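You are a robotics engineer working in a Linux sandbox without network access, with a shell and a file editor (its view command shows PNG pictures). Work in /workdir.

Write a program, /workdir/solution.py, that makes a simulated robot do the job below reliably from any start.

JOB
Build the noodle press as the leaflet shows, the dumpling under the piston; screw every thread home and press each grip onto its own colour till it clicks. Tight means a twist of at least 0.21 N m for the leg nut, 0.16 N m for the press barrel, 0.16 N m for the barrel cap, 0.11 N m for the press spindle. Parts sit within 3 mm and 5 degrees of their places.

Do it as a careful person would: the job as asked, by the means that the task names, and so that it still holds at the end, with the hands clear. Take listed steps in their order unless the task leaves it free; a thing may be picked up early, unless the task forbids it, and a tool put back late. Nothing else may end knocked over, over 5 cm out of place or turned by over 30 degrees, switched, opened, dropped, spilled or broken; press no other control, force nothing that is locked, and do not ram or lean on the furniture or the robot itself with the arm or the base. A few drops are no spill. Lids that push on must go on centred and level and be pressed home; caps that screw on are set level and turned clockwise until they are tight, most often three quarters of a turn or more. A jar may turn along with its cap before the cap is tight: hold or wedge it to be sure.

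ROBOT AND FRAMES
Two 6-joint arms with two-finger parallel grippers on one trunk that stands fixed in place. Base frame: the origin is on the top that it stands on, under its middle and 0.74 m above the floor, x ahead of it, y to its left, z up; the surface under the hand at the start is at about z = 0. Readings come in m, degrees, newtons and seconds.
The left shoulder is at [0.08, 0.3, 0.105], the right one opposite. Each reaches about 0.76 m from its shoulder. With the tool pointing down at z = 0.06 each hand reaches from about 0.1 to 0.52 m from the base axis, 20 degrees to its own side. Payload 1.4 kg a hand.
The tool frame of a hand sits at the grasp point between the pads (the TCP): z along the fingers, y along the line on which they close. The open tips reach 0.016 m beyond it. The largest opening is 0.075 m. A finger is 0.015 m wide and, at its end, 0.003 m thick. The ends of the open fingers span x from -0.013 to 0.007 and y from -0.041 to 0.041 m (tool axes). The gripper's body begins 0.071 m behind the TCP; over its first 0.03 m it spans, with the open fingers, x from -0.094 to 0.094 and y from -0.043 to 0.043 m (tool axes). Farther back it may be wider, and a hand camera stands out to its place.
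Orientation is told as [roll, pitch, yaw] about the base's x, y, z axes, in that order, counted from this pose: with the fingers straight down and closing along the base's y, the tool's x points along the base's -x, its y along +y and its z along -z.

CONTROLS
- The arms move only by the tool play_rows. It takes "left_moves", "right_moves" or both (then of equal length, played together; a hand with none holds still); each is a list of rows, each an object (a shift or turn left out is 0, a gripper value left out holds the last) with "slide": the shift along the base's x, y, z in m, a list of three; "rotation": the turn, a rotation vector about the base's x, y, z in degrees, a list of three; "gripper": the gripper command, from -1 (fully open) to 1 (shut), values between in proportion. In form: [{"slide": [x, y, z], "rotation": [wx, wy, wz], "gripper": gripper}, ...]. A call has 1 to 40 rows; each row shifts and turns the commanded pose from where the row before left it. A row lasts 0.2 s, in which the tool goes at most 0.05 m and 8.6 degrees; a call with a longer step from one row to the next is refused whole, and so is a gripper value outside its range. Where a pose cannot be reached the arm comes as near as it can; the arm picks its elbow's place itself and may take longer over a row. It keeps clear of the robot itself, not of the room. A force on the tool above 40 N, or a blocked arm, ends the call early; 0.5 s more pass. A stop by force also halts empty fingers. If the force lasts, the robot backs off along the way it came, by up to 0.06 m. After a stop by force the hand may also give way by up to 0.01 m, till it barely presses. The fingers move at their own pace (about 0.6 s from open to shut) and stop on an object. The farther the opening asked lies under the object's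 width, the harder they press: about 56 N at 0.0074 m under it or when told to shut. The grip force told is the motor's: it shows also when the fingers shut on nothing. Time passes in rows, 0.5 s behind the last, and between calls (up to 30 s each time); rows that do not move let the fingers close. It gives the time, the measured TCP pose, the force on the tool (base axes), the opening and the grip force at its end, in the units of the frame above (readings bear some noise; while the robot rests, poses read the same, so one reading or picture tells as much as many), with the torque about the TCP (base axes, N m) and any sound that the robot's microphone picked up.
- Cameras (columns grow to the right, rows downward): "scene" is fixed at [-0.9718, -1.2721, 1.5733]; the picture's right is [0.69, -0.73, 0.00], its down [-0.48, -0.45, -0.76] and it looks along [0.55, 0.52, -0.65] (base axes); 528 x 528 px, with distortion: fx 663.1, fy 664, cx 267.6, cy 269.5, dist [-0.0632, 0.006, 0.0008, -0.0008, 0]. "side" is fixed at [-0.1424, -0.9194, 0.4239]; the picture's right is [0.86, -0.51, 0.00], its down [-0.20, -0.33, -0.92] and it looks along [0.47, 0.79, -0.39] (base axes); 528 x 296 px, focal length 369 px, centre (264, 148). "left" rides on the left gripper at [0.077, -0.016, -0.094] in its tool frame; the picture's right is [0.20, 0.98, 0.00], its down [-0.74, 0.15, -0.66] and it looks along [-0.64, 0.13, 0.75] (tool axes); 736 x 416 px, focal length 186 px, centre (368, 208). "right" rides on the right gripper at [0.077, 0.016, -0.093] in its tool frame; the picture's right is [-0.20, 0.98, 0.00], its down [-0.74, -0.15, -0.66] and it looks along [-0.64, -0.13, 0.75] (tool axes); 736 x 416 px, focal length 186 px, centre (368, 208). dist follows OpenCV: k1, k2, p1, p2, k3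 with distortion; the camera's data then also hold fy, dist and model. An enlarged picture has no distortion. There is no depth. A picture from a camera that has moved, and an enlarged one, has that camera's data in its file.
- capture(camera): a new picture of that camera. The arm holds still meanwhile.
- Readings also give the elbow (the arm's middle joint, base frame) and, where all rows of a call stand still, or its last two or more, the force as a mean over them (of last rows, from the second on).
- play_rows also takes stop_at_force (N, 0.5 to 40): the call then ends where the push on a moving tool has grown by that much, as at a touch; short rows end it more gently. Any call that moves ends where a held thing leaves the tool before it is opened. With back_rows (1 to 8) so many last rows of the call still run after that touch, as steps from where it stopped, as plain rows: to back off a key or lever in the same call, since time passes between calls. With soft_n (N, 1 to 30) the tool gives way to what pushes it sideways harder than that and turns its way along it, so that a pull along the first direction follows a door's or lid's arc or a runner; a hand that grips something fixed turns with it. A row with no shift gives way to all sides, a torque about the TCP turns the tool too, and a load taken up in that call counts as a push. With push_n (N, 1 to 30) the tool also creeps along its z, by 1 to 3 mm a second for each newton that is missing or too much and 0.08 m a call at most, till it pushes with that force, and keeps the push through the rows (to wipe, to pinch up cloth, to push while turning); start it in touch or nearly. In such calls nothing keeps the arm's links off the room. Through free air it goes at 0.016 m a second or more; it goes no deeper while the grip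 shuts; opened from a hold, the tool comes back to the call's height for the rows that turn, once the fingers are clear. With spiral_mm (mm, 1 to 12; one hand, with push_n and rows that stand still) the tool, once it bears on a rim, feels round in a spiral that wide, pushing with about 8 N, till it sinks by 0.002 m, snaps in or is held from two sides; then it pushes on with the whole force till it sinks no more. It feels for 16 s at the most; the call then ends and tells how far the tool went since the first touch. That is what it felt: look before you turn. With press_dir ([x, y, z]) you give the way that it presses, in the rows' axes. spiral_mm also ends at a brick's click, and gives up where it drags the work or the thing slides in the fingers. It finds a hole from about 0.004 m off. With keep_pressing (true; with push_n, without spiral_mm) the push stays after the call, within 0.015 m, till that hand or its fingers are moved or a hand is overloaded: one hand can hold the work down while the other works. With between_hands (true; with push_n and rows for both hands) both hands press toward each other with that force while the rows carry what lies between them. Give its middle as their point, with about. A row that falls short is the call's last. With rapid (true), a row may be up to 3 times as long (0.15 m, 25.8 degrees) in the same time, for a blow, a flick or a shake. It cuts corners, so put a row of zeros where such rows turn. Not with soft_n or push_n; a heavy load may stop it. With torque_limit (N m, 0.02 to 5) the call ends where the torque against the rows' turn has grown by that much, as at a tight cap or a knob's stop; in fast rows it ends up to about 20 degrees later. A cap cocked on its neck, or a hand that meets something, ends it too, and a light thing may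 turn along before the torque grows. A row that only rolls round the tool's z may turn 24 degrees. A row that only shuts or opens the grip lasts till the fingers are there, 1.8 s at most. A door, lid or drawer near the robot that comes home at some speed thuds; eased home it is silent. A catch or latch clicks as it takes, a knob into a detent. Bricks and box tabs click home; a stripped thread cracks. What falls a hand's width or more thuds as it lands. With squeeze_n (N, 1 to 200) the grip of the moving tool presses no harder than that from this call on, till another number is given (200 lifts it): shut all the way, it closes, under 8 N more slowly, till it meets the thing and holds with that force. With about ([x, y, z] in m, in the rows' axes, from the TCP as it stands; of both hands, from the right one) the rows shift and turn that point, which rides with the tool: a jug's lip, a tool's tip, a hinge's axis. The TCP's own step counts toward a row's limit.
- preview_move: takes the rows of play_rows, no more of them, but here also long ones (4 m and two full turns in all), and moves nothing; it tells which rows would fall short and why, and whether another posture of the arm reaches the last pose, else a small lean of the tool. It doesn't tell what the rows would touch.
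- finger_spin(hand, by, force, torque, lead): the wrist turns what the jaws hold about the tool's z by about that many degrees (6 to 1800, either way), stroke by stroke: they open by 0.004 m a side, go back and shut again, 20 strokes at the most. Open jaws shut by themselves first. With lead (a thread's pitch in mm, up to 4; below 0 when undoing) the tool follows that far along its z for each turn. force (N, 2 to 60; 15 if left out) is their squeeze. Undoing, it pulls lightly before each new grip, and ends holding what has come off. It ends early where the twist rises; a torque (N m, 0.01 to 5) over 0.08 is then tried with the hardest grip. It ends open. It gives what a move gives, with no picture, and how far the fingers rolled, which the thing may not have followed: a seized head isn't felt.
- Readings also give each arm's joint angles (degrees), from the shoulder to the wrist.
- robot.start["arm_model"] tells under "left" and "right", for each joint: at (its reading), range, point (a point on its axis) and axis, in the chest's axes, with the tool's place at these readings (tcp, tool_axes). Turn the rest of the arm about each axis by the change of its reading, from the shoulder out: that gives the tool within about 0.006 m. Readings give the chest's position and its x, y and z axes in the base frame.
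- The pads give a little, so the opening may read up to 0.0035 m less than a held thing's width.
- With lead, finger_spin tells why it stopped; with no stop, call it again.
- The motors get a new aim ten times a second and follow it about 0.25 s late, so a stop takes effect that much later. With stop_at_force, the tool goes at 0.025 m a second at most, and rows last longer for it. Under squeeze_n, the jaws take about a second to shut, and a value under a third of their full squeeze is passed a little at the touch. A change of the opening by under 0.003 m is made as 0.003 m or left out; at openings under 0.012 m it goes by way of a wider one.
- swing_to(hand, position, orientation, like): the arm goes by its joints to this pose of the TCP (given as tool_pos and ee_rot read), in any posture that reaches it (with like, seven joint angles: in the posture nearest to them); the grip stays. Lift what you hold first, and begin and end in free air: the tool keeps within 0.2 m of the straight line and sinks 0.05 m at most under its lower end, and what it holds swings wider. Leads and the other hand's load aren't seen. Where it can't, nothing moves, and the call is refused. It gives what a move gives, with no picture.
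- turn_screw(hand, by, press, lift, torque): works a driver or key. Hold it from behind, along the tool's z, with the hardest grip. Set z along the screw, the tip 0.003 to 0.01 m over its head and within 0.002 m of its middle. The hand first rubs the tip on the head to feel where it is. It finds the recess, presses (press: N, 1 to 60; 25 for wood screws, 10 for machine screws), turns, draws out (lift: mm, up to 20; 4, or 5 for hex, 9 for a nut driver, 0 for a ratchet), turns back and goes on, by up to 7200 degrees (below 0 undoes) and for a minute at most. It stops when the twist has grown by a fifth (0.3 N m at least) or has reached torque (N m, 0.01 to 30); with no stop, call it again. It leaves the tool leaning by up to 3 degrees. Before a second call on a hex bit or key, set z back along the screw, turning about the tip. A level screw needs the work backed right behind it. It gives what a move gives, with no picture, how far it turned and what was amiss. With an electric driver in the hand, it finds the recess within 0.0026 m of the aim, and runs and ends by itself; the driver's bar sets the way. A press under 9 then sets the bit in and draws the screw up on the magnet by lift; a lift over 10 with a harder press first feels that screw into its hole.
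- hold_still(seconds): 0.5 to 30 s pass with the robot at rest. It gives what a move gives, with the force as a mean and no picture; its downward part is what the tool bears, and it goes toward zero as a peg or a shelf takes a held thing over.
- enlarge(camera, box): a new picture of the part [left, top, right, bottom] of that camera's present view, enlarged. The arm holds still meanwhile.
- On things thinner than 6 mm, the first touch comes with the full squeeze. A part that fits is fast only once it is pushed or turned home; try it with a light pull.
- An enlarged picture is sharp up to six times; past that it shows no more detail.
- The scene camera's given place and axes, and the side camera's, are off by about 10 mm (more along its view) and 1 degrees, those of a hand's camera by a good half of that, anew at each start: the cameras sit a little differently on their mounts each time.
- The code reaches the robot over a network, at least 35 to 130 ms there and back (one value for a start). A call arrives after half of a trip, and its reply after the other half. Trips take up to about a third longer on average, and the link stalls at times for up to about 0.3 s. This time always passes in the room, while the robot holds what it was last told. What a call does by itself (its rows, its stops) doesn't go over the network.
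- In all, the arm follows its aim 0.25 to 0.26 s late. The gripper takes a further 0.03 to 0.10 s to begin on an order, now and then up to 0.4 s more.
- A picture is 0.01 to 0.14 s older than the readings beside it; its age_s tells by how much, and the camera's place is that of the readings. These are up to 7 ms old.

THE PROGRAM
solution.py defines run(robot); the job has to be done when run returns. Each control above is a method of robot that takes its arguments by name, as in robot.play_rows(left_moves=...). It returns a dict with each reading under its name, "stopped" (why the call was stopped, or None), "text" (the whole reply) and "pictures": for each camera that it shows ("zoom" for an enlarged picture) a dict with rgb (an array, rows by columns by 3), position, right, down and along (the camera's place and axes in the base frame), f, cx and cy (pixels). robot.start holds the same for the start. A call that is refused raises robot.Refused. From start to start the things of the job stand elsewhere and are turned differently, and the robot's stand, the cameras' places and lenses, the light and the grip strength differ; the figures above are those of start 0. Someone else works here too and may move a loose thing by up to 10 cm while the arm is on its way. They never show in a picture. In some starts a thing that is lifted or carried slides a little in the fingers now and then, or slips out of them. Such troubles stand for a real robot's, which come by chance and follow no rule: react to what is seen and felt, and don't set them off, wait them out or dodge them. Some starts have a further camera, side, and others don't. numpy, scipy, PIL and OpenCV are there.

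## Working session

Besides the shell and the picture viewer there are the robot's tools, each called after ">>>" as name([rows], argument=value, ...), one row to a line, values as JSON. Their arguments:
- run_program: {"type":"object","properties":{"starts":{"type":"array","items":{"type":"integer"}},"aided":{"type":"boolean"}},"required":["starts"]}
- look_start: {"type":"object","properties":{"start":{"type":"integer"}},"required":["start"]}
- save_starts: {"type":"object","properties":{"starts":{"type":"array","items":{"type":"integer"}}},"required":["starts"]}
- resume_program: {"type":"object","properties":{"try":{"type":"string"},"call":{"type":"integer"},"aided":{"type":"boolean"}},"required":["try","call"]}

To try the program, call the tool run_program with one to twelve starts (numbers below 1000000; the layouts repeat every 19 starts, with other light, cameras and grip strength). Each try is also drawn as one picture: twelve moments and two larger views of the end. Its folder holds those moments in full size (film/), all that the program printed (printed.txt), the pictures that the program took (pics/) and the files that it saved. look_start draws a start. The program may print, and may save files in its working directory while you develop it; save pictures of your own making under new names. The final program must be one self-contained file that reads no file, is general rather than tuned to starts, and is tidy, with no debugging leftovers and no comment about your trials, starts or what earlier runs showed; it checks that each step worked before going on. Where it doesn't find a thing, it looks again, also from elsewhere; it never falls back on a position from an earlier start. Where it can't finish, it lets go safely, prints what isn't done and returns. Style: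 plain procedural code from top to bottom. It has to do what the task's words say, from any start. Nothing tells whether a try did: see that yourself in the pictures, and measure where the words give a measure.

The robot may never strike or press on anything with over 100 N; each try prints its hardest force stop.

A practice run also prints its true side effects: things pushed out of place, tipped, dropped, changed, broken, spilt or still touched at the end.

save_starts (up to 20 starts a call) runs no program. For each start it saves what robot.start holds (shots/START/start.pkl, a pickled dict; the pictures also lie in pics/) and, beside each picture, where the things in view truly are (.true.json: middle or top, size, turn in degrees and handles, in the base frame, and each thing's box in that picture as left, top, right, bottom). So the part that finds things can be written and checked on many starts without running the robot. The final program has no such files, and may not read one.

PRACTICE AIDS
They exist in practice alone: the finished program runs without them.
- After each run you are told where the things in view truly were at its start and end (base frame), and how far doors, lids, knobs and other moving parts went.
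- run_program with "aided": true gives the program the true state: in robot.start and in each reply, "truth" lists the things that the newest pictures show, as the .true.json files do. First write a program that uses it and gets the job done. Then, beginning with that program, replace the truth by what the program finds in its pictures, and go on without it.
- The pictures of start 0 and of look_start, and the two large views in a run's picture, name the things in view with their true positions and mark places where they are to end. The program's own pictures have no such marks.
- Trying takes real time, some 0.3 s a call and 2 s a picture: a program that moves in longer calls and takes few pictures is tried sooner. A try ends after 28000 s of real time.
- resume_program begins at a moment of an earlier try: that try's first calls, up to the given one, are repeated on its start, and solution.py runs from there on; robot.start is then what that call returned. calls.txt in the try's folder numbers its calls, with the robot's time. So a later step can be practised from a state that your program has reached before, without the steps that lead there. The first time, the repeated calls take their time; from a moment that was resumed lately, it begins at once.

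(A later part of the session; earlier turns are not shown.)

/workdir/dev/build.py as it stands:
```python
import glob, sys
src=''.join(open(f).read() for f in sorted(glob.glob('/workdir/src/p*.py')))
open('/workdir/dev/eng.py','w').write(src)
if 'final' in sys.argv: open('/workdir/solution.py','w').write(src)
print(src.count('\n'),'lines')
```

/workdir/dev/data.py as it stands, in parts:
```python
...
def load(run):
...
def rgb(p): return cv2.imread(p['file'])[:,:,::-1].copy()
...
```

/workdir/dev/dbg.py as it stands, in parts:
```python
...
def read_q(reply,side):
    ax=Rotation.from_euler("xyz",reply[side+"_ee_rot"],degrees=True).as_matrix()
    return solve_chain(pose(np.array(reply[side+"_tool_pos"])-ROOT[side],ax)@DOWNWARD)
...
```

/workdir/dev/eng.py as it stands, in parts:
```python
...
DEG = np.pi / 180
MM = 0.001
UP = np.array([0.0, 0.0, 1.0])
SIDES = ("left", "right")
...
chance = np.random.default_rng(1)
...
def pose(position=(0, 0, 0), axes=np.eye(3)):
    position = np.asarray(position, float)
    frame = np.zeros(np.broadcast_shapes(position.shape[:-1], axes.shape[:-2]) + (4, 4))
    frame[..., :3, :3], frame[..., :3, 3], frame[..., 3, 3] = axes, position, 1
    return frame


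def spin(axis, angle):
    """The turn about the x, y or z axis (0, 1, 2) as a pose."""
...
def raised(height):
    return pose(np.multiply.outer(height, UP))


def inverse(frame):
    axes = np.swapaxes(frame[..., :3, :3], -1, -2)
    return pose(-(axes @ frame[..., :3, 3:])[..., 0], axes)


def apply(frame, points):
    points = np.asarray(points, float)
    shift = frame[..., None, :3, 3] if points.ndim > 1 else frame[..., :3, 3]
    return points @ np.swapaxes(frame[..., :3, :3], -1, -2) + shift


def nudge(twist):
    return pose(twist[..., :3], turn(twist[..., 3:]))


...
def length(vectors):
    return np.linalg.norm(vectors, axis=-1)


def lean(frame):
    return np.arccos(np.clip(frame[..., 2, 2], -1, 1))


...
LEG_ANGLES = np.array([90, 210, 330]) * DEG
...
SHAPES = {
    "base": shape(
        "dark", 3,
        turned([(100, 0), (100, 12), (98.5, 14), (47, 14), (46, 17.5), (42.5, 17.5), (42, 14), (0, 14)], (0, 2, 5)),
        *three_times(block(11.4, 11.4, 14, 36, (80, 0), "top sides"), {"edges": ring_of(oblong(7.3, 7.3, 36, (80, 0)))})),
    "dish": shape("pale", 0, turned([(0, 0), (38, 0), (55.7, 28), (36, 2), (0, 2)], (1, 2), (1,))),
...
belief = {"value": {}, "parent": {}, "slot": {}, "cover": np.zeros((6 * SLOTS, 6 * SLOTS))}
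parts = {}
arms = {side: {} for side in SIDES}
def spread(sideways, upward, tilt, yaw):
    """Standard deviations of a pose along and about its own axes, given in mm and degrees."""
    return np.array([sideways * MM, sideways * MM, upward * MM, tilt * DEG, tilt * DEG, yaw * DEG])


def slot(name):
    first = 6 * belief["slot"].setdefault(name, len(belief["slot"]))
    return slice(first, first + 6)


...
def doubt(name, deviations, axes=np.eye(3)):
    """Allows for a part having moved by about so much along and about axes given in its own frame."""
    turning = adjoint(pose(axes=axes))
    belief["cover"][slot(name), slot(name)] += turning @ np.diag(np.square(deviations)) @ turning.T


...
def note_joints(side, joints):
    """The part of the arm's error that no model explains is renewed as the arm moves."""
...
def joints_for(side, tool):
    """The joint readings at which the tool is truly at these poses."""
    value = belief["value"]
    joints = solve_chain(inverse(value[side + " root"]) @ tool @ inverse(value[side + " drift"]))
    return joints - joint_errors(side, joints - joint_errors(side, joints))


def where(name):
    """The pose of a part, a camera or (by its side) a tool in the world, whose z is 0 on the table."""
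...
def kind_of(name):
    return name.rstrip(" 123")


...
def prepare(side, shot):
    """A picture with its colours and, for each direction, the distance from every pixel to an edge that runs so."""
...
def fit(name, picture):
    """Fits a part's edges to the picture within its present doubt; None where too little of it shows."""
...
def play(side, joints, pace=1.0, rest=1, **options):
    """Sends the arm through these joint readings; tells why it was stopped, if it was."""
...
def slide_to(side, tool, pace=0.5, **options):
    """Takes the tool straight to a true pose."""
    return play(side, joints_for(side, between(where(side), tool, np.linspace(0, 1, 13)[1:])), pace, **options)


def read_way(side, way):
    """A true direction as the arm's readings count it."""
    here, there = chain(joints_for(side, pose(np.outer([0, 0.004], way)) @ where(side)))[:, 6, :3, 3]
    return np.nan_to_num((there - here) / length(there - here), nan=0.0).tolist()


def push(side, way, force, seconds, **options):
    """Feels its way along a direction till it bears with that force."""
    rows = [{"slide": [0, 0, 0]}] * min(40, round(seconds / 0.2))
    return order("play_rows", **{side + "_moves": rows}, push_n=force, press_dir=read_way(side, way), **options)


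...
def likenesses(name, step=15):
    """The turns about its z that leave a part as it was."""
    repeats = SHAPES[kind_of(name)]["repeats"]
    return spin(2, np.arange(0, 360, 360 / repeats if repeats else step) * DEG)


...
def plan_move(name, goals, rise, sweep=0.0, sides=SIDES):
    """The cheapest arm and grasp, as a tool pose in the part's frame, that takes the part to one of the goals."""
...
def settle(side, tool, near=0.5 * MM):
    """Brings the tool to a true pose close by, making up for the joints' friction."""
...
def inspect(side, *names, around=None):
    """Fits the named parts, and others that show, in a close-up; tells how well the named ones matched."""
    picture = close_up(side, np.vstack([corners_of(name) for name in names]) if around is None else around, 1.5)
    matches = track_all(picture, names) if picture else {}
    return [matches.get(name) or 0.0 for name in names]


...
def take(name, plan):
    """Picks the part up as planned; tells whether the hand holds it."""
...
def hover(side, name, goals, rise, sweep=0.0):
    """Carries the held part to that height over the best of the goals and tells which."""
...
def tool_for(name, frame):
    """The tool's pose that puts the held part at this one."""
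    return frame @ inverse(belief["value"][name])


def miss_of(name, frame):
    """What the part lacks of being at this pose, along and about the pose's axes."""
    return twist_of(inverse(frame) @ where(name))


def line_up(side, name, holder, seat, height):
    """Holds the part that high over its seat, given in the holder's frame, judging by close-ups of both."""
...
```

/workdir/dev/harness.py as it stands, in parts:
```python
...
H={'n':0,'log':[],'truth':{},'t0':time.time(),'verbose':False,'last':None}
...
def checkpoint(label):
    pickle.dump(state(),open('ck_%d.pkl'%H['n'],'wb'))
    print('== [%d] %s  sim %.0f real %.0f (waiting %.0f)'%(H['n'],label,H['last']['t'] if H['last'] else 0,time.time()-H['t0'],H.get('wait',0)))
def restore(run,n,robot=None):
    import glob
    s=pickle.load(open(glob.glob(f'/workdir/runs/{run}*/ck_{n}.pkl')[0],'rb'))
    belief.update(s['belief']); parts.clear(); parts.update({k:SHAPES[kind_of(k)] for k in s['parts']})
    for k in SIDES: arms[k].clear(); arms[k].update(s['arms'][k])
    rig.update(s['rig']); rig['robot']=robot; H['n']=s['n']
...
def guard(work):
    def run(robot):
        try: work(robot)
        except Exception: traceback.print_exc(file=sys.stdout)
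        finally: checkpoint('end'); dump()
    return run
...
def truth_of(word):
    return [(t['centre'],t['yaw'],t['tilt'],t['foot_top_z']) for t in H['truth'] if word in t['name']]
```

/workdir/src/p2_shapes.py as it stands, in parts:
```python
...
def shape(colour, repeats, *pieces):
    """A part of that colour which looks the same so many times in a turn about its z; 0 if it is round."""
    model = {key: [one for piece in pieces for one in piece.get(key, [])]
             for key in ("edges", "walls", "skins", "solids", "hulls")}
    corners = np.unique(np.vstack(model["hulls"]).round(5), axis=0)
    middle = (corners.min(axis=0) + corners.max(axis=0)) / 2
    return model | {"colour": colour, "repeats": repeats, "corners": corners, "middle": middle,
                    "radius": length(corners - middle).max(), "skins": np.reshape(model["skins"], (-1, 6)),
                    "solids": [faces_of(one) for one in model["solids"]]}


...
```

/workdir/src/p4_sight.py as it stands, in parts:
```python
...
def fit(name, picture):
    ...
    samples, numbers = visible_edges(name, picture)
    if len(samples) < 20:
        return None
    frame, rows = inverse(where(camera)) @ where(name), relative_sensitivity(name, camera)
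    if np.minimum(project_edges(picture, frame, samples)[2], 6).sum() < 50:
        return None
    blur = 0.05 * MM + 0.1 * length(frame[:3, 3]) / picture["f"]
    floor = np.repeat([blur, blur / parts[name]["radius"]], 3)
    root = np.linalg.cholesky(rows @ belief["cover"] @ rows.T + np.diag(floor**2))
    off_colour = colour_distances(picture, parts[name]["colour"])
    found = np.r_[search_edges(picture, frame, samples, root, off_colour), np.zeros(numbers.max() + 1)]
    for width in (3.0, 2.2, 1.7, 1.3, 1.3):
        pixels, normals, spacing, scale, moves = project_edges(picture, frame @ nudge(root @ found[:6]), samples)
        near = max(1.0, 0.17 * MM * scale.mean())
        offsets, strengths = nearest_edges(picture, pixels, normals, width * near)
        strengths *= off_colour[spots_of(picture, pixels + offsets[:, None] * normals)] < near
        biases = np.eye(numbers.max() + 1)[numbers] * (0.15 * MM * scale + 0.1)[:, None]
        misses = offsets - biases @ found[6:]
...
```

>>> resume_program(try="016_start0", call=144, aided=true)

```text
start 0: the program ran to its end; ended at 325 s after 108 calls; force stops 0; side effects: np leg0 is still touched; picture: runs/017_start0/film.png
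truly, at the start (base frame, m): press base middle [0.271, -0.11, 0.018], turned -90.0 degrees; noodle dish middle [0.197, 0.315, 0.014], turned 89.0 degrees; press leg middle [0.377, -0.289, 0.054], turned -90.0 degrees; press leg middle [0.377, -0.339, 0.054], turned -90.0 degrees; press leg middle [0.377, -0.389, 0.054], turned -90.0 degrees; press top plate middle [0.161, 0.113, 0.009], turned -107.0 degrees; noodle die middle [0.176, -0.401, 0.008], turned -166.0 degrees; rice dumpling middle [0.484, 0.149, 0.02], turned 95.0 degrees; press piston middle [0.246, -0.279, 0.015], turned -157.0 degrees; leg nut middle [0.416, -0.161, 0.007], turned 70.0 degrees; leg nut middle [0.004, -0.213, 0.007], turned 132.0 degrees; leg nut middle [0.032, -0.11, 0.007], turned -141.0 degrees; press barrel middle [0.343, 0.299, 0.039], turned 100.0 degrees; barrel cap middle [0.2, -0.536, 0.014], turned -172.0 degrees; press spindle middle [0.377, -0.449, 0.046], turned 0.0 degrees; red spindle grip middle [0.272, -0.39, 0.011], turned -85.0 degrees
truly, at the end (base frame, m): press base middle [0.271, -0.11, 0.018], turned -90.0 degrees; noodle dish middle [0.272, -0.111, 0.028], turned 84.0 degrees; press leg middle [0.236, -0.178, 0.086], turned -29.0 degrees; press leg middle [0.377, -0.339, 0.054], turned -90.0 degrees; press leg middle [0.377, -0.389, 0.054], turned -90.0 degrees; press top plate middle [0.161, 0.113, 0.009], turned -107.0 degrees; noodle die middle [0.176, -0.401, 0.008], turned -166.0 degrees; rice dumpling middle [0.484, 0.149, 0.02], turned 95.0 degrees; press piston middle [0.246, -0.279, 0.015], turned -157.0 degrees; leg nut middle [0.416, -0.161, 0.007], turned 70.0 degrees; leg nut middle [0.004, -0.213, 0.007], turned 132.0 degrees; leg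 nut middle [0.032, -0.11, 0.007], turned -141.0 degrees; press barrel middle [0.343, 0.299, 0.039], turned 100.0 degrees; barrel cap middle [0.2, -0.536, 0.014], turned -172.0 degrees; press spindle middle [0.377, -0.449, 0.046], turned 0.0 degrees; red spindle grip middle [0.272, -0.39, 0.011], turned -85.0 degrees
== [170] lined  sim 210 real 50 (waiting 24)
err [-0.7 -1.1  0. ] start [-0.7  0.2 -0.2] touch [6.  1.5 0.9] slid [7.2 1.5 0.2] end [-3.1 -2.   2.   0.2 -0.4 -0.7] [1. 3. 4.]
    in hand [-1.1 -0.8 -0.4 -0.7  0.2 -0.4] ([0.271, -0.11, 0.018], -90.0)
err [0.6 0.1 0. ] start [0.1 0.6 0.3] touch [ 7.2 -0.5  0.5] slid [ 8.5 -0.2  0.1] end [ 1.1 -1.4  1.7 -0.   0.7 -0.8] [-4.  0.  4.]
    in hand [-1.1 -0.8 -0.4 -0.7  0.2 -0.4] ([0.271, -0.11, 0.018], -90.0)
err [-0.5 -1.1  0. ] start [ 0.3 -0.1  0.3] touch [ 8.4 -0.8  0.3] slid [10.3  0.2 -0.1] end [-0.2  0.2  1.7 -0.3  0.2  0.7] [-1. -2.  3.]
    in hand [-1.2 -0.8 -0.4 -0.6  0.2 -0.4] ([0.271, -0.11, 0.018], -90.0)
err [-1.2  0.4  0. ] start [-0.3 -0.1  0.6] touch [2.6 1.4 1.9] slid [5.7 1.7 0.1] end [-1.7  4.1  1.6 -0.5 -0.8  0.4] [2. 0. 5.]
    in hand [-1.2 -0.8 -0.4 -0.6  0.2 -0.4] ([0.271, -0.11, 0.018], -90.0)
err [-0.9 -0.5  0. ] start [-0.4 -0.1  0.4] touch [6.3 2.  0.3] slid [7.1 2.2 0. ] end [-4.  -1.   1.7  0.2  0.2 -0.6] [1. 2. 5.]
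    in hand [-1.2 -0.8 -0.4 -0.6  0.2 -0.4] ([0.271, -0.11, 0.018], -90.0)
err [ 0.7 -0.7  0. ] start [0.4 0.3 0.4] touch [ 7.1  1.2 -0.1] slid [ 8.5  0.5 -0.6] end [ 0.5 -1.8  1.4  0.1  0.6 -0.5] [-2.  1.  5.]
    in hand [-1.2 -0.8 -0.4 -0.5  0.1 -0.4] ([0.271, -0.11, 0.018], -90.0)
err [1.1 0.7 0. ] start [ 0.5 -0.2 -0.2] touch [6.8 1.2 0.2] slid [ 8.9  1.7 -0.1] end [ 2.  -0.   1.8 -0.3  0.3  0.8] [ 1. -2.  3.]
    in hand [-1.2 -0.8 -0.5 -0.5  0.1 -0.3] ([0.271, -0.11, 0.018], -90.0)
err [-0.2  1.   0. ] start [0.4 0.2 0.7] touch [3.7 0.  1.1] slid [5.2 0.2 0.2] end [-3.   4.   1.6  0.  -0.6  0.7] [ 2. -0.  4.]
    in hand [-1.2 -0.8 -0.5 -0.5  0.1 -0.3] ([0.271, -0.11, 0.018], -90.0)
err [-0.8 -0.7  0. ] start [ 1.  -0.7  0.4] touch [4.6 4.2 1.5] slid [ 5.9  4.5 -0.1] end [-6.6 -0.5  1.4  0.5  0.1 -1. ] [-0.  0.  5.]
    in hand [-1.2 -0.8 -0.6 -0.4 -0.  -0.3] ([0.271, -0.11, 0.018], -90.0)
err [-0.7 -0.5  0. ] start [ 0.3 -0.3 -0.4] touch [ 8.   0.9 -0.3] slid [ 8.6  0.  -0.5] end [ 0.4 -1.2  1.2 -0.5  0.5 -0.9] [-2.  0.  4.]
    in hand [-1.2 -0.8 -0.6 -0.4 -0.1 -0.3] ([0.271, -0.11, 0.018], -90.0)
== [252] end  sim 325 real 186 (waiting 158)
```

```bash
cd /workdir && cat > solution.py <<'E'
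import sys; sys.path.insert(0,'/workdir/dev')
from harness import *
def tilt_in(side,name,seat,mouth,radius,az,alpha,d,over,force,err):
    F=seat@raised(mouth)@spin(2,az)
    def at(x,z,a,y=0): return F@pose([radius+x,y,z])@spin(1,a)@pose([-radius,0,0])@spin(2,-az)
    def toe(): return apply(inverse(F)@where(name)@spin(2,az),[radius,0,0])-[radius,0,0]
    def st(): return '%s a%.0f F%s'%((toe()/MM).round(1),lean(where(name))/DEG,np.round(H['last'][side+'_wrist_force']@F[:3,:3]).astype(int))
    slide_to(side,tool_for(name,pose(err)@at(-d,.006,alpha)),.5)
    settle(side,tool_for(name,pose(err)@at(-d,.003,alpha)),.7*MM); out=[st()]
    push(side,-UP,force,1.2); out.append(st())
    x,y,z=toe()
    path=[at(x+s,z,alpha,y) for s in np.linspace(0,over,6)[1:]]
    play(side,joints_for(side,tool_for(name,np.array(path))),.05,rest=2,push_n=force,press_dir=read_way(side,-UP)); out.append(st())
    x,y,z=toe(); a0=lean(where(name))
    path=[at(x,z,a,y) for a in a0*np.array([.75,.5,.25,0,-.1])]
    play(side,joints_for(side,tool_for(name,np.array(path))),.2,rest=2,push_n=force,press_dir=read_way(side,-UP)); out.append(st())
    x,y,z=toe()
    path=[at(x-s*(over-d),z,0,y) for s in (.5,1)]
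    play(side,joints_for(side,tool_for(name,np.array(path))),.05,rest=3,push_n=force,press_dir=read_way(side,-UP)); out.append(st())
    print('az %.0f'%(az/DEG),' | '.join(out))
def work(robot):
    restore('017',170,robot)
    name='leg 1'; holder='base'; mouth=.022; side='right'; seats=spin(2,LEG_ANGLES[0])@pose([.08,0,.014])@likenesses('leg')
    seat=min(seats,key=lambda s:length(miss_of(name,where(holder)@s)[3:]))
    for i in range(8):
        err=np.r_[chance.normal(size=2)*.5*MM,0]
        tilt_in(side,name,where(holder)@seat,mouth,.0099,(45+90*(i%4))*DEG,(8 if i<4 else 13)*DEG,.0025,.011,3,err)
        slide_to(side,raised(.007)@tool_for(name,where(holder)@seat@raised(mouth)),.2)
        H['show']=i==0; inspect(side,holder,name)
    print(truth_of('base')[0][:2])
run=guard(work)
E
```

```text
(no output)
```

>>> resume_program(try="017_start0", call=170, aided=true)

```text
start 0: the program ran to its end; ended at 331 s after 78 calls; force stops 0; side effects: np leg0 is still touched; picture: runs/018_start0/film.png
truly, at the start (base frame, m): press base middle [0.271, -0.11, 0.018], turned -90.0 degrees; noodle dish middle [0.197, 0.315, 0.014], turned 89.0 degrees; press leg middle [0.377, -0.289, 0.054], turned -90.0 degrees; press leg middle [0.377, -0.339, 0.054], turned -90.0 degrees; press leg middle [0.377, -0.389, 0.054], turned -90.0 degrees; press top plate middle [0.161, 0.113, 0.009], turned -107.0 degrees; noodle die middle [0.176, -0.401, 0.008], turned -166.0 degrees; rice dumpling middle [0.484, 0.149, 0.02], turned 95.0 degrees; press piston middle [0.246, -0.279, 0.015], turned -157.0 degrees; leg nut middle [0.416, -0.161, 0.007], turned 70.0 degrees; leg nut middle [0.004, -0.213, 0.007], turned 132.0 degrees; leg nut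 middle [0.032, -0.11, 0.007], turned -141.0 degrees; press barrel middle [0.343, 0.299, 0.039], turned 100.0 degrees; barrel cap middle [0.2, -0.536, 0.014], turned -172.0 degrees; press spindle middle [0.377, -0.449, 0.046], turned 0.0 degrees; red spindle grip middle [0.272, -0.39, 0.011], turned -85.0 degrees
truly, at the end (base frame, m): press base middle [0.271, -0.11, 0.018], turned -90.0 degrees; noodle dish middle [0.272, -0.111, 0.028], turned 84.0 degrees; press leg middle [0.232, -0.177, 0.09], turned -30.0 degrees; press leg middle [0.377, -0.339, 0.054], turned -90.0 degrees; press leg middle [0.377, -0.389, 0.054], turned -90.0 degrees; press top plate middle [0.161, 0.113, 0.009], turned -107.0 degrees; noodle die middle [0.176, -0.401, 0.008], turned -166.0 degrees; rice dumpling middle [0.484, 0.149, 0.02], turned 95.0 degrees; press piston middle [0.246, -0.279, 0.015], turned -157.0 degrees; leg nut middle [0.416, -0.161, 0.007], turned 70.0 degrees; leg nut middle [0.004, -0.213, 0.007], turned 132.0 degrees; leg nut middle [0.032, -0.11, 0.007], turned -141.0 degrees; press barrel middle [0.343, 0.299, 0.039], turned 100.0 degrees; barrel cap middle [0.2, -0.536, 0.014], turned -172.0 degrees; press spindle middle [0.377, -0.449, 0.046], turned 0.0 degrees; red spindle grip middle [0.272, -0.39, 0.011], turned -85.0 degrees
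az 45 [-3.5  1.4  2.5] a8 F[ 1 -2 -1] | [-3.5  2.  -0.2] a8 F[ 1 -1  5] | [ 0.2  2.2 -3.9] a9 F[-2 -1  1] | [  0.1   1.3 -12.2] a0 F[ 1 -3  0] | [ -1.2   1.1 -15.8] a2 F[ 1 -1  0]
   [180] base 0.63 leg 1 0.87
az 135 [-3.8  0.3  3.1] a8 F[-2  0  0] | [-3.3  0.5 -0.4] a8 F[ 0 -1  6] | [-0.2  0.2 -0.8] a9 F[-3  1  3] | [0.4 0.8 1. ] a1 F[2 0 4] | [ 0.6  1.2 -0.9] a2 F[-1 -1  0]
az 225 [-2.9  1.7  2.7] a8 F[ 1 -1 -3] | [-3.1  1.7  0.8] a8 F[0 1 0] | [ 0.5  0.9 -1.2] a9 F[-3  0  5] | [0.7 0.5 0.5] a1 F[ 1 -1  2] | [-0.7  0.3  1.3] a2 F[ 2 -3  3]
az 315 [-3.7  0.4  2.3] a8 F[2 0 0] | [-3.1  0.6 -0.7] a8 F[2 0 5] | [-2.2 -0.  -1. ] a10 F[0 1 2] | [-1.8  0.4  0.8] a1 F[ 0 -1  6] | [-2.5  0.8  1. ] a2 F[2 0 5]
az 45 [-3.4  0.3  3.3] a13 F[-1  1 -2] | [-3.  -0.2 -1.3] a13 F[ 2 -2  7] | [-0.7  1.8 -4. ] a15 F[-2  1  0] | [ -0.    1.2 -13.2] a1 F[ 1 -2  0] | [ -1.1   0.8 -18.3] a2 F[ 2 -1  1]
az 135 [-3.2  0.6  2.8] a13 F[-2 -1  0] | [-2.5  0.9 -1.7] a13 F[0 0 7] | [ 0.4  0.6 -5.4] a14 F[-3 -1  0] | [  1.9   1.2 -14.4] a1 F[ 2  0 -1] | [  0.9   1.3 -19.6] a2 F[ 1 -2  0]
az 225 [-3.7  1.6  3. ] a13 F[-1 -1  0] | [-3.8  2.2 -0.7] a13 F[-1  1  1] | [-0.6  1.2 -2.2] a15 F[-1  0  6] | [-0.4  1.2  0.6] a1 F[ 1 -1  2] | [-1.3  0.9  0.8] a2 F[1 1 4]
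az 315 [-3.5  0.5  3.1] a13 F[ 0 -1 -1] | [-4.3  0.1 -1.7] a14 F[ 2 -1 10] | [-2.3 -1.3 -5.5] a15 F[0 0 0] | [ -0.6  -0.7 -13.9] a2 F[ 1 -1  0] | [ -1.2  -0.2 -20. ] a2 F[4 0 0]
([0.271, -0.11, 0.018], -90.0)
== [248] end  sim 331 real 157 (waiting 133)
```

```bash
cd /workdir/dev && cat replay.py t7.py data.py; ls ../runs/011_start0/pics | head -20; cat ../runs/011_start0/pics/$(ls ../runs/011_start0/pics | grep zoom.json | head -1)
```

```text
from dbg import *
import data, eng
R={}
def stops(run):
    L,sh=data.load(run); out=[]
    for p in sh:
        if not p['zoom']: out.append({'wide':p,'zooms':[],'reply':p['reply'],'side':p['cam']})
        else: out[-1]['zooms'].append(p)
    return L,out
def crop(p,box):
    w=R['stop']['wide']; k=736/(box[2]-box[0]); f=w['f']*k; cx=(w['cx']-box[0])*k; cy=(w['cy']-box[1])*k
    out=None
    for q in [w]+sorted(R['stop']['zooms'],key=lambda z:z['f']):
        s=f/q['f']; M=np.array([[s,0,cx-.5-s*(q['cx']-.5)],[0,s,cy-.5-s*(q['cy']-.5)]])
        src=q.setdefault('rgb',None); src=q['rgb']=data.rgb(q) if src is None else src
        if s<0.7: src=cv2.GaussianBlur(src,(0,0),0.35/s)
        im=cv2.warpAffine(src,M,(736,416),flags=cv2.INTER_CUBIC,borderMode=cv2.BORDER_REPLICATE)
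        m=cv2.warpAffine(np.ones(src.shape[:2],np.uint8),M,(736,416),flags=cv2.INTER_NEAREST)
        out=im if out is None else np.where(m[...,None]>0,im,out)
    return {'rgb':out,'f':f,'cx':cx,'cy':cy}
def order(control,**kw):
    R['calls']=R.get('calls',0)+1
    if control=='capture': w=R['stop']['wide']; return {'pictures':{kw['camera']:w|{'rgb':data.rgb(w)}}}
    if control=='enlarge': return {'pictures':{'zoom':crop(None,kw['box'])}}
eng.order=order
def go(stop):
    R['stop']=stop; note_reading(stop['reply'])
def reset():
    for k in('value','parent','slot'): belief[k].clear()
    belief['cover']=np.zeros_like(belief['cover']); parts.clear(); rig.clear(); R['calls']=0
    for s in SIDES: arms[s].clear(); doubt_arm(s)
    add_part('pole',pose(),FIXED)
from dbg import *
import data, time, collections, copy, sys, os
L,sh=data.load('005')
for s in SIDES: doubt_arm(s); arms[s]['gap']=.075
def at(p):
    for s in SIDES: note_joints(s,read_q(p['reply'],s))
    if 'table' not in arms[p['cam']]: arms[p['cam']]['table']=table_colour(p['cam'],p|{'rgb':data.rgb(p)})
    return prepare(p['cam'],p|{'rgb':data.rgb(p)})
tr=truth_poses(L[0][3]['truth']); tr['red grip']=tr['red grip']@raised(.028)@spin(0,np.pi)
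for n,T in tr.items(): add_part(n,T,spread(2,0.05,0.05,2) if 'grip' not in n else np.array([.05*MM,3*MM,3*MM,5*DEG,.1*DEG,1*DEG]))
doubt('dumpling',spread(0,2,6,0))
add_part('rack',pose([.377,-.368,0]),spread(3,.05,.05,2)); add_part('leaflet',pose([.48,-.168,0]),spread(5,3,1,1)); add_part('pole',pose(),FIXED)
res=collections.defaultdict(list); rng=np.random.default_rng(0); tt=[]
for i,p in enumerate(sh):
    pic=at(p); m=track_all(pic,['base'])
    if i<6 or 72<=i<78: continue
    keep=copy.deepcopy(belief)
    for n in parts:
        if (m.get(n) or 0)<.55 or n in('leaflet',) or 'leg' in n: continue
        f0=fit(n,pic)
        if not f0 or f0['extent']<(600 if n=='base' else 250): continue
        cam=p['cam']+' camera'; rel=inverse(where(cam))@where(n)
        if n=='base':
            s=p['cam']; belief['value'][s+' offsets']=keep['value'][s+' offsets']+rng.normal(size=6)*[.5,.5,.5,2.5,2.5,2]*DEG; doubt_arm(s)
        else:
            d=spread(5,.05,.05,6); R=where(n)[:3,:3].T; doubt(n,d,R); belief['value'][n]=belief['value'][n]@nudge(adjoint(pose(axes=R))@(d*rng.normal(size=6)))
        t=time.time(); f=fit(n,pic); tt.append(time.time()-t)
        if f:
            new=inverse(where(cam))@where(n)@nudge(f['change']); e=twist_of(inverse(rel)@new)
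            res[kind_of(n),p['zoom']].append((length(e[:3])<(3 if n=='base' else 1.5)*MM,f['match'],f0['match']))
        belief.update(copy.deepcopy(keep))
print('fit time',np.mean(tt))
for k in sorted(res):
    a=np.array(res[k]); ok=a[:,0]>0; print(k,len(a),'ok %.2f'%ok.mean(),'match ok',np.percentile(a[ok,1],[5,50]),'bad',np.sort(a[~ok,1])[::-1][:6])
pickle.dump(dict(belief=belief,parts=list(parts),arms=arms),open('b005.pkl','wb'))
import pickle, glob, os, json, numpy as np, cv2
def load(run):
    d=run if os.path.isdir(run) else glob.glob(f'/workdir/runs/{run}*')[0]
    L=pickle.load(open(d+'/log.pkl','rb'))
    files=sorted((f for f in glob.glob(d+'/pics/*.png') if not os.path.basename(f).startswith('000_')),key=lambda f:int(os.path.basename(f).split('_')[0]))
    shots=[];k=0;last=None
    for n,name,kw,r in L:
        if 'left_tool_pos' in r: last=r
        if name in('capture','enlarge'):
            p=dict(list(r['pictures'].values())[0]); p.update(file=files[k],n=n,cam=kw['camera'],zoom=name=='enlarge',reply=last,truth=r.get('truth')); k+=1
            shots.append(p)
    return L,shots
def rgb(p): return cv2.imread(p['file'])[:,:,::-1].copy()
def sheet(ims,cols,path,size=None):
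    if size: ims=[cv2.resize(i,size,interpolation=cv2.INTER_AREA) for i in ims]
    h=max(i.shape[0] for i in ims); w=max(i.shape[1] for i in ims); rows=-(-len(ims)//cols)
    W=np.zeros((rows*h,cols*w,3),np.uint8)
    for k,i in enumerate(ims): W[k//cols*h:k//cols*h+i.shape[0],k%cols*w:k%cols*w+i.shape[1]]=i
    cv2.imwrite(path,W[:,:,::-1])
000_left.json
000_left.png
000_right.json
000_right.png
000_scene.json
000_scene.png
000_side.json
000_side.png
006_left.json
006_left.png
010_right.json
010_right.png
011_zoom.json
011_zoom.png
014_right.json
014_right.png
015_zoom.json
015_zoom.png
017_right.json
017_right.png
{"position": [0.2063, -0.2438, 0.2545], "right": [-0.0696, 0.9971, 0.0313], "down": [0.7254, 0.029, 0.6877], "along": [0.6848, 0.0705, -0.7253], "f": 319.9, "cx": 190.9, "cy": 357.7, "age_s": 0.045}
```

```bash
cd /workdir/dev && cat > t9.py <<'E'
from dbg import *
import data, collections, copy
L,sh=data.load('005')
b=pickle.load(open('b005.pkl','rb')); belief.update(b['belief']); parts.update({k:SHAPES[kind_of(k)] for k in b['parts']})
for s in SIDES: arms[s].update(b['arms'][s])
res=collections.defaultdict(list)
T={'log':lambda x:np.log(x+25),'lin':lambda x:x/110,'g2':lambda x:(x/255)**2.2*2.2}
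for i,p in enumerate(sh):
    if i%2 and not p['zoom']: continue
    for s in SIDES: note_joints(s,read_q(p['reply'],s))
    pic=prepare(p['cam'],p|{'rgb':data.rgb(p)}); keep=copy.deepcopy(belief); cam=p['cam']+' camera'
    for n in('base','dish','plate','barrel','cap','die','piston','nut 1','leg 1','leg 2'):
        f0=fit(n,pic)
        if not f0 or f0['extent']<250 or f0['match']<.6: continue
        rel=inverse(where(cam))@where(n); mid=parts[n]['middle']; d0=length(apply(rel,mid))
        los=apply(inverse(rel),[0,0,0])-mid; los/=length(los)
        doubt(n,spread(1,1,.1,.5)); belief['cover'][slot(n),slot(n)][:3,:3]+=np.outer(los,los)*(.03*d0)**2
        row=[]
        for k,t in T.items():
            pic2=pic|{'image':cv2.GaussianBlur(t(pic['rgb'].astype(np.float32)),(0,0),.8)}
            f=fit(n,pic2); row.append(100*(length(apply(rel@nudge(f['change']),mid))/d0-1))
        res[kind_of(n),p['zoom']].append(row+[2*parts[n]['radius']*p['f']/d0]); belief.update(copy.deepcopy(keep))
for k in sorted(res):
    a=np.array(res[k]); print(k,len(a),'median % (log,lin,g2), size px',np.median(a,0).round(2),'mad',(1.5*np.median(np.abs(a-np.median(a,0)),0)).round(2)[:3])
E
time python t9.py
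```

```text
('barrel', False) 33 median % (log,lin,g2), size px [ 0.47  0.21  0.14 69.26] mad [0.49 0.27 0.23]
('barrel', True) 20 median % (log,lin,g2), size px [  0.13   0.02   0.03 154.55] mad [0.22 0.21 0.17]
('base', False) 49 median % (log,lin,g2), size px [ -0.01  -0.05  -0.02 108.04] mad [0.39 0.42 0.63]
('base', True) 27 median % (log,lin,g2), size px [ -0.32  -0.36  -0.34 200.5 ] mad [0.36 0.29 0.43]
('cap', False) 20 median % (log,lin,g2), size px [ 1.64  1.03  0.39 36.04] mad [0.57 0.35 0.39]
('cap', True) 6 median % (log,lin,g2), size px [  1.04   0.84   0.73 142.58] mad [0.55 0.38 0.52]
('die', False) 20 median % (log,lin,g2), size px [ 0.14 -0.06 -0.03 33.26] mad [0.53 0.37 0.25]
('die', True) 9 median % (log,lin,g2), size px [-0.18 -0.39 -0.51 51.43] mad [0.48 0.19 0.32]
('dish', False) 22 median % (log,lin,g2), size px [-0.77 -0.75 -0.43 74.  ] mad [1.2  1.43 1.18]
('dish', True) 15 median % (log,lin,g2), size px [ -0.64  -0.11  -0.36 152.15] mad [0.84 1.07 0.73]
('leg', False) 6 median % (log,lin,g2), size px [-0.78 -0.82 -0.97 66.62] mad [0.58 0.46 0.27]
('leg', True) 32 median % (log,lin,g2), size px [ -1.17  -1.2   -1.2  168.09] mad [0.53 0.55 0.36]
('nut', True) 2 median % (log,lin,g2), size px [ 1.15  2.41  1.56 34.28] mad [1.06 3.94 3.12]
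('piston', False) 12 median % (log,lin,g2), size px [-0.18 -0.07  0.24 37.44] mad [0.38 0.38 0.36]
('piston', True) 17 median % (log,lin,g2), size px [ 0.03  0.14  0.14 84.06] mad [0.57 0.5  0.31]
('plate', False) 34 median % (log,lin,g2), size px [  0.04   0.04  -0.04 125.05] mad [0.52 0.44 0.23]
('plate', True) 20 median % (log,lin,g2), size px [ -0.05  -0.12  -0.18 234.28] mad [0.28 0.23 0.15]
real	0m51.674s
user	1m2.117s
sys	0m0.765s
```

```bash
cd /workdir && python - <<'E'
p='/workdir/src/p4_sight.py'; s=open(p).read()
s=s.replace('''    root = np.linalg.cholesky(rows @ belief["cover"] @ rows.T + np.diag(floor**2))
''','''    depth = np.r_[inverse(frame)[:3, 3] - parts[name]["middle"], 0, 0, 0] * 0.25 * MM / parts[name]["girth"]
    root = np.linalg.cholesky(rows @ belief["cover"] @ rows.T + np.diag(floor**2) + np.outer(depth, depth))
''')
open(p,'w').write(s)
p='/workdir/src/p2_shapes.py'; s=open(p).read()
s=s.replace('''"radius": length(corners - middle).max(), "skins": np.reshape(model["skins"], (-1, 6)),
                    "solids"''','''"radius": length(corners - middle).max(), "girth": length(corners[:, :2]).max(),
                    "skins": np.reshape(model["skins"], (-1, 6)), "solids"''')
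open(p,'w').write(s)
E
python dev/build.py; cat > solution.py <<'E'
import sys; sys.path.insert(0,'/workdir/dev')
from harness import *
def tilt_in(side,name,seat,mouth,radius,az,alpha,d,over,force,err):
    F=seat@raised(mouth)@spin(2,az)
    def at(x,z,a,y=0): return F@pose([radius+x,y,z])@spin(1,a)@pose([-radius,0,0])@spin(2,-az)
    def toe(): return apply(inverse(F)@where(name)@spin(2,az),[radius,0,0])-[radius,0,0]
    def st(): return '%s a%.0f F%s'%((toe()/MM).round(1),lean(where(name))/DEG,np.round(H['last'][side+'_wrist_force']@F[:3,:3]).astype(int))
    slide_to(side,tool_for(name,pose(err)@at(-d,.005,alpha)),.5)
    settle(side,tool_for(name,pose(err)@at(-d,.002,alpha)),.6*MM); out=[st()]
    push(side,-UP,2,1.4); out.append(st())
    x,y,z=toe()
    path=[at(x+s,z+.001,alpha,y) for s in np.linspace(0,over,6)]
    play(side,joints_for(side,tool_for(name,np.array(path))),.08,rest=0); out.append(st())
    x,y,z=toe(); a0=lean(where(name))
    path=[at(x,z,a,y) for a in a0*np.array([1,.75,.5,.25,0])]
    push(side,-UP,force,.6); out.append(st());x,y,z=toe()
    path=[at(x,z,a,y) for a in a0*np.array([1,.75,.5,.25,0])]
    play(side,joints_for(side,tool_for(name,np.array(path))),.3,rest=1,push_n=force,press_dir=read_way(side,-UP)); out.append(st())
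    print('az %.0f'%(az/DEG),' | '.join(out))
def work(robot):
    restore('016',144,robot)
    name='leg 1'; holder='base'; mouth=.022; seats=spin(2,LEG_ANGLES[0])@pose([.08,0,.014])@likenesses('leg')
    plan=plan_move(name,where(holder)@seats,mouth+.012); side=plan['side']
    assert take(name,plan)
    k=hover(side,name,where(holder)@seats,mouth+.012); seat=seats[k]
    line_up(side,name,holder,seat,mouth+.003); checkpoint('lined')
    for i in range(8):
        err=np.r_[chance.normal(size=2)*.5*MM,0]
        tilt_in(side,name,where(holder)@seat,mouth,.0099,(45+90*(i%4))*DEG,(13)*DEG,.003,.010,3,err)
        slide_to(side,raised(.007)@tool_for(name,where(holder)@seat@raised(mouth)),.2)
        H['show']=i==0; inspect(side,holder,name)
    print(truth_of('base')[0][:2])
run=guard(work)
E
```

```text
1511 lines
```

>>> resume_program(try="016_start0", call=144, aided=true)

```text
start 0: the program ran to its end; ended at 315 s after 107 calls; force stops 0; side effects: np leg0 is still touched; picture: runs/019_start0/film.png
truly, at the start (base frame, m): press base middle [0.271, -0.11, 0.018], turned -90.0 degrees; noodle dish middle [0.197, 0.315, 0.014], turned 89.0 degrees; press leg middle [0.377, -0.289, 0.054], turned -90.0 degrees; press leg middle [0.377, -0.339, 0.054], turned -90.0 degrees; press leg middle [0.377, -0.389, 0.054], turned -90.0 degrees; press top plate middle [0.161, 0.113, 0.009], turned -107.0 degrees; noodle die middle [0.176, -0.401, 0.008], turned -166.0 degrees; rice dumpling middle [0.484, 0.149, 0.02], turned 95.0 degrees; press piston middle [0.246, -0.279, 0.015], turned -157.0 degrees; leg nut middle [0.416, -0.161, 0.007], turned 70.0 degrees; leg nut middle [0.004, -0.213, 0.007], turned 132.0 degrees; leg nut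 middle [0.032, -0.11, 0.007], turned -141.0 degrees; press barrel middle [0.343, 0.299, 0.039], turned 100.0 degrees; barrel cap middle [0.2, -0.536, 0.014], turned -172.0 degrees; press spindle middle [0.377, -0.449, 0.046], turned 0.0 degrees; red spindle grip middle [0.272, -0.39, 0.011], turned -85.0 degrees
truly, at the end (base frame, m): press base middle [0.271, -0.11, 0.018], turned -90.0 degrees; noodle dish middle [0.272, -0.111, 0.028], turned 84.0 degrees; press leg middle [0.236, -0.177, 0.089], turned -30.0 degrees; press leg middle [0.377, -0.339, 0.054], turned -90.0 degrees; press leg middle [0.377, -0.389, 0.054], turned -90.0 degrees; press top plate middle [0.161, 0.113, 0.009], turned -107.0 degrees; noodle die middle [0.176, -0.401, 0.008], turned -166.0 degrees; rice dumpling middle [0.484, 0.149, 0.02], turned 95.0 degrees; press piston middle [0.246, -0.279, 0.015], turned -157.0 degrees; leg nut middle [0.416, -0.161, 0.007], turned 70.0 degrees; leg nut middle [0.004, -0.213, 0.007], turned 132.0 degrees; leg nut middle [0.032, -0.11, 0.007], turned -141.0 degrees; press barrel middle [0.343, 0.299, 0.039], turned 100.0 degrees; barrel cap middle [0.2, -0.536, 0.014], turned -172.0 degrees; press spindle middle [0.377, -0.449, 0.046], turned 0.0 degrees; red spindle grip middle [0.272, -0.39, 0.011], turned -85.0 degrees
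== [173] lined  sim 213 real 29 (waiting 26)
az 45 [-3.1  0.1  2. ] a13 F[ 0  0 -1] | [-5.4  3.7 -2. ] a14 F[ 1 -1  7] | [-2.7  3.3 -2.3] a15 F[-2  2  1] | [-2.5  3.5 -2.7] a15 F[-1  0  6] | [-2.8  3.1 -0.3] a0 F[ 0 -1  4]
   [182] base 0.68 leg 1 0.92
az 135 [-4.2 -0.1  1.6] a13 F[-1 -1  0] | [-2.5  0.8 -2.6] a13 F[0 0 6] | [ 0.6  0.4 -1.2] a14 F[-2  1  1] | [ 0.4  0.6 -3.7] a14 F[-2  0  2] | [  1.    1.6 -11.5] a0 F[ 2 -1 -2]
az 225 [-2.6  0.   2.3] a13 F[0 0 0] | [-2.4 -0.3 -2.1] a13 F[-1  1  1] | [ 1.5  0.7 -0.9] a14 F[-2 -1 -2] | [ 1.5 -0.6 -2.6] a14 F[-1  1  1] | [ 2.  -0.7 -8. ] a0 F[ 0  0 -1]
az 315 [-4.4  1.   1.9] a13 F[-1 -1 -2] | [-3.4  1.5  1.2] a13 F[-2 -1 -2] | [7.1 3.  2.6] a13 F[-2  0 -3] | [6.5 2.8 0. ] a13 F[-1  1  3] | [7.6 3.6 1. ] a0 F[3 1 5]
az 45 [-3.8  1.   1.6] a13 F[ 1 -1  0] | [-4.5  1.  -1.5] a14 F[ 2 -1  7] | [-1.4  1.7 -2.4] a15 F[-3  1 -2] | [-1.4  1.6 -3.9] a15 F[-1  0  0] | [-0.8  1.2 -9.4] a0 F[ 1 -2  0]
az 135 [-3.8 -1.3  1.4] a13 F[-1 -1  0] | [-2.8 -1.  -2. ] a13 F[-1  0  6] | [-0.1 -1.  -1.1] a14 F[-3  0  0] | [ 1.2  0.4 -4.2] a14 F[-2  1  0] | [ 1.3  1.2 -8.8] a0 F[ 1  0 -2]
az 225 [-4.1  0.7  1.5] a13 F[ 1  1 -1] | [-3.7  0.1 -0.7] a13 F[0 2 1] | [ 1.5  1.1 -0. ] a14 F[-1 -2 -2] | [ 1.9 -0.6 -1.4] a14 F[-1  1  0] | [ 1.9 -0.9 -7.2] a0 F[ 2 -2 -2]
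az 315 [-4.2 -1.3  1.6] a13 F[-1  0 -2] | [-4.3 -1.3 -1.9] a13 F[0 0 1] | [-1.7 -2.  -1.4] a15 F[-4  0 -1] | [-1.8 -1.9 -3.3] a15 F[0 0 1] | [ -1.   -1.2 -12. ] a0 F[ 3 -1  0]
([0.271, -0.11, 0.018], -90.0)
== [251] end  sim 315 real 150 (waiting 145)
```

```bash
cd /workdir && cat > solution.py <<'E'
import sys; sys.path.insert(0,'/workdir/dev')
from harness import *
def tilt_in(side,name,seat,mouth,radius,az,alpha,d,over,dip,err):
    F=pose(err)@seat@raised(mouth)@spin(2,az)
    def at(x,z,a,y=0): return F@pose([radius+x,y,z])@spin(1,a)@pose([-radius,0,0])@spin(2,-az)
    def toe(): return apply(inverse(F)@where(name)@spin(2,az),[radius,0,0])-[radius,0,0]
    def st(): return '%s a%.0f F%s'%((toe()/MM).round(1),lean(where(name))/DEG,np.round(H['last'][side+'_wrist_force']@F[:3,:3]).astype(int))
    out=[]
    for h in (.007,.004,.0015,-dip):
        slide_to(side,tool_for(name,at(-d,h,alpha)),.5,rest=0)
        if h<.002: out.append(st())
    x,y,z=toe()
    slide_to(side,tool_for(name,at(x+over,z,alpha,y)),.08,rest=0); out.append(st())
    x,y,z=toe(); a0=lean(where(name))
    path=[at(x-.002*s*s,z-.004*s,a0*(1-s),y) for s in np.linspace(0,1,9)]
    play(side,joints_for(side,tool_for(name,np.array(path))),.3,rest=0); out.append(st())
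    print('az %.0f'%(az/DEG),' | '.join(out))
def work(robot):
    restore('019',173,robot)
    name='leg 1'; holder='base'; mouth=.022; side='right'; seats=spin(2,LEG_ANGLES[0])@pose([.08,0,.014])@likenesses('leg')
    seat=min(seats,key=lambda s:length(miss_of(name,where(holder)@s)[3:]))
    for i in range(12):
        err=np.r_[chance.normal(size=2)*.5*MM,0]
        tilt_in(side,name,where(holder)@seat,mouth,.0099,(45+90*(i%4))*DEG,15*DEG,.0035,.010,.0015,err)
        slide_to(side,raised(.007)@tool_for(name,where(holder)@seat@raised(mouth)),.2)
        H['show']=i==0; inspect(side,holder,name)
    print(truth_of('base')[0][:2])
run=guard(work)
E
```

```text
(no output)
```

>>> resume_program(try="019_start0", call=173, aided=true)

```text
start 0: the program ran to its end; ended at 325 s after 96 calls; force stops 0; side effects: np leg0 is still touched; picture: runs/020_start0/film.png
truly, at the start (base frame, m): press base middle [0.271, -0.11, 0.018], turned -90.0 degrees; noodle dish middle [0.197, 0.315, 0.014], turned 89.0 degrees; press leg middle [0.377, -0.289, 0.054], turned -90.0 degrees; press leg middle [0.377, -0.339, 0.054], turned -90.0 degrees; press leg middle [0.377, -0.389, 0.054], turned -90.0 degrees; press top plate middle [0.161, 0.113, 0.009], turned -107.0 degrees; noodle die middle [0.176, -0.401, 0.008], turned -166.0 degrees; rice dumpling middle [0.484, 0.149, 0.02], turned 95.0 degrees; press piston middle [0.246, -0.279, 0.015], turned -157.0 degrees; leg nut middle [0.416, -0.161, 0.007], turned 70.0 degrees; leg nut middle [0.004, -0.213, 0.007], turned 132.0 degrees; leg nut middle [0.032, -0.11, 0.007], turned -141.0 degrees; press barrel middle [0.343, 0.299, 0.039], turned 100.0 degrees; barrel cap middle [0.2,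 -0.536, 0.014], turned -172.0 degrees; press spindle middle [0.377, -0.449, 0.046], turned 0.0 degrees; red spindle grip middle [0.272, -0.39, 0.011], turned -85.0 degrees
truly, at the end (base frame, m): press base middle [0.271, -0.11, 0.018], turned -90.0 degrees; noodle dish middle [0.272, -0.111, 0.028], turned 84.0 degrees; press leg middle [0.235, -0.175, 0.09], turned -29.0 degrees; press leg middle [0.377, -0.339, 0.054], turned -90.0 degrees; press leg middle [0.377, -0.389, 0.054], turned -90.0 degrees; press top plate middle [0.161, 0.113, 0.009], turned -107.0 degrees; noodle die middle [0.176, -0.401, 0.008], turned -166.0 degrees; rice dumpling middle [0.484, 0.149, 0.02], turned 95.0 degrees; press piston middle [0.246, -0.279, 0.015], turned -157.0 degrees; leg nut middle [0.416, -0.161, 0.007], turned 70.0 degrees; leg nut middle [0.004, -0.213, 0.007], turned 132.0 degrees; leg nut middle [0.032, -0.11, 0.007], turned -141.0 degrees; press barrel middle [0.343, 0.299, 0.039], turned 100.0 degrees; barrel cap middle [0.2, -0.536, 0.014], turned -172.0 degrees; press spindle middle [0.377, -0.449, 0.046], turned 0.0 degrees; red spindle grip middle [0.272, -0.39, 0.011], turned -85.0 degrees
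az 45 [-6.3  2.2  2.2] a16 F[-2  0  1] | [-5.4 -0.1 -1.4] a15 F[0 0 0] | [-0.6  1.5 -2.1] a16 F[-4  2 -3] | [-0.3  0.7 -6.6] a0 F[ 0 -2  0]
   [181] base 0.63 leg 1 0.89
az 135 [-4.4  0.2  1.5] a15 F[0 0 0] | [-3.7  0.4 -2.2] a15 F[-1 -1  1] | [ 0.  -1.6 -1. ] a16 F[-2  1  0] | [ 0.6  0.9 -6.8] a1 F[ 3  0 -3]
az 225 [-4.8 -0.2  1. ] a15 F[0 1 0] | [-5.3  0.5 -0.5] a15 F[1 1 0] | [ 0.9  1.4 -1. ] a16 F[-2 -1 -1] | [ 0.8 -0.1 -6.3] a0 F[ 1 -3 -3]
az 315 [-6.1 -0.5  2.5] a16 F[0 1 0] | [-5.5  0.  -2.5] a16 F[3 1 0] | [-1.8 -0.4 -1.5] a16 F[-5  0 -1] | [-0.9  0.3 -6.7] a1 F[3 0 0]
az 45 [-5.   1.3  1.8] a16 F[ 1 -1  0] | [-3.1 -1.  -0.1] a15 F[0 0 0] | [ 1.   0.9 -0.3] a16 F[-3  2 -1] | [-0.8  0.8 -5.4] a1 F[ 0 -2  0]
az 135 [-4.6 -0.4  1.9] a15 F[-1  1  0] | [-3.3  0.8 -2.6] a15 F[0 0 0] | [ 0.4 -0.5 -0.9] a16 F[-2 -1  0] | [ 0.4  1.5 -6.3] a1 F[ 3  0 -3]
az 225 [-5.2  1.   2. ] a16 F[-1  1  1] | [-5.6  0.8 -0.7] a15 F[1 1 0] | [ 1.1  1.2 -1.2] a15 F[0 2 0] | [ 2.2 -1.3 -5.9] a1 F[ 1 -1 -2]
az 315 [-6.1 -0.8  2.8] a16 F[-1  1  1] | [-4.7 -0.3 -1.7] a15 F[1 1 1] | [-2.1 -0.5 -1.1] a16 F[-4 -1 -2] | [-1.1 -0.1 -6.8] a1 F[2 0 1]
az 45 [-6.1  1.3  2. ] a16 F[ 0 -1  0] | [-4.5 -1.1 -1.1] a16 F[ 1 -1  0] | [-0.1  0.9 -1.2] a16 F[-3  3 -2] | [-0.3  0.9 -5.7] a0 F[ 0 -1  0]
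az 135 [-4.7 -0.4  1.5] a15 F[0 0 0] | [-3.6  0.4 -1.6] a15 F[-1 -1  0] | [ 0.5 -2.  -1. ] a16 F[-3  1 -1] | [ 1.8 -1.2 -1.2] a0 F[ 2 -1 15]
az 225 [-4.3 -0.6  1.4] a15 F[0 3 0] | [-5.   1.2 -0.5] a15 F[0 0 0] | [ 3.4  3.9 -1. ] a15 F[-1  0  0] | [ 3.1  3.1 -1. ] a0 F[ 1  0 16]
az 315 [-6.3 -1.3  2.4] a16 F[ 0  1 -1] | [-4.7 -0.5 -1.5] a15 F[1 0 1] | [-0.9 -1.4 -1.1] a16 F[-4  0 -1] | [-0.7 -0.6 -6.2] a0 F[3 0 1]
([0.271, -0.11, 0.018], -90.0)
== [269] end  sim 325 real 156 (waiting 130)
```

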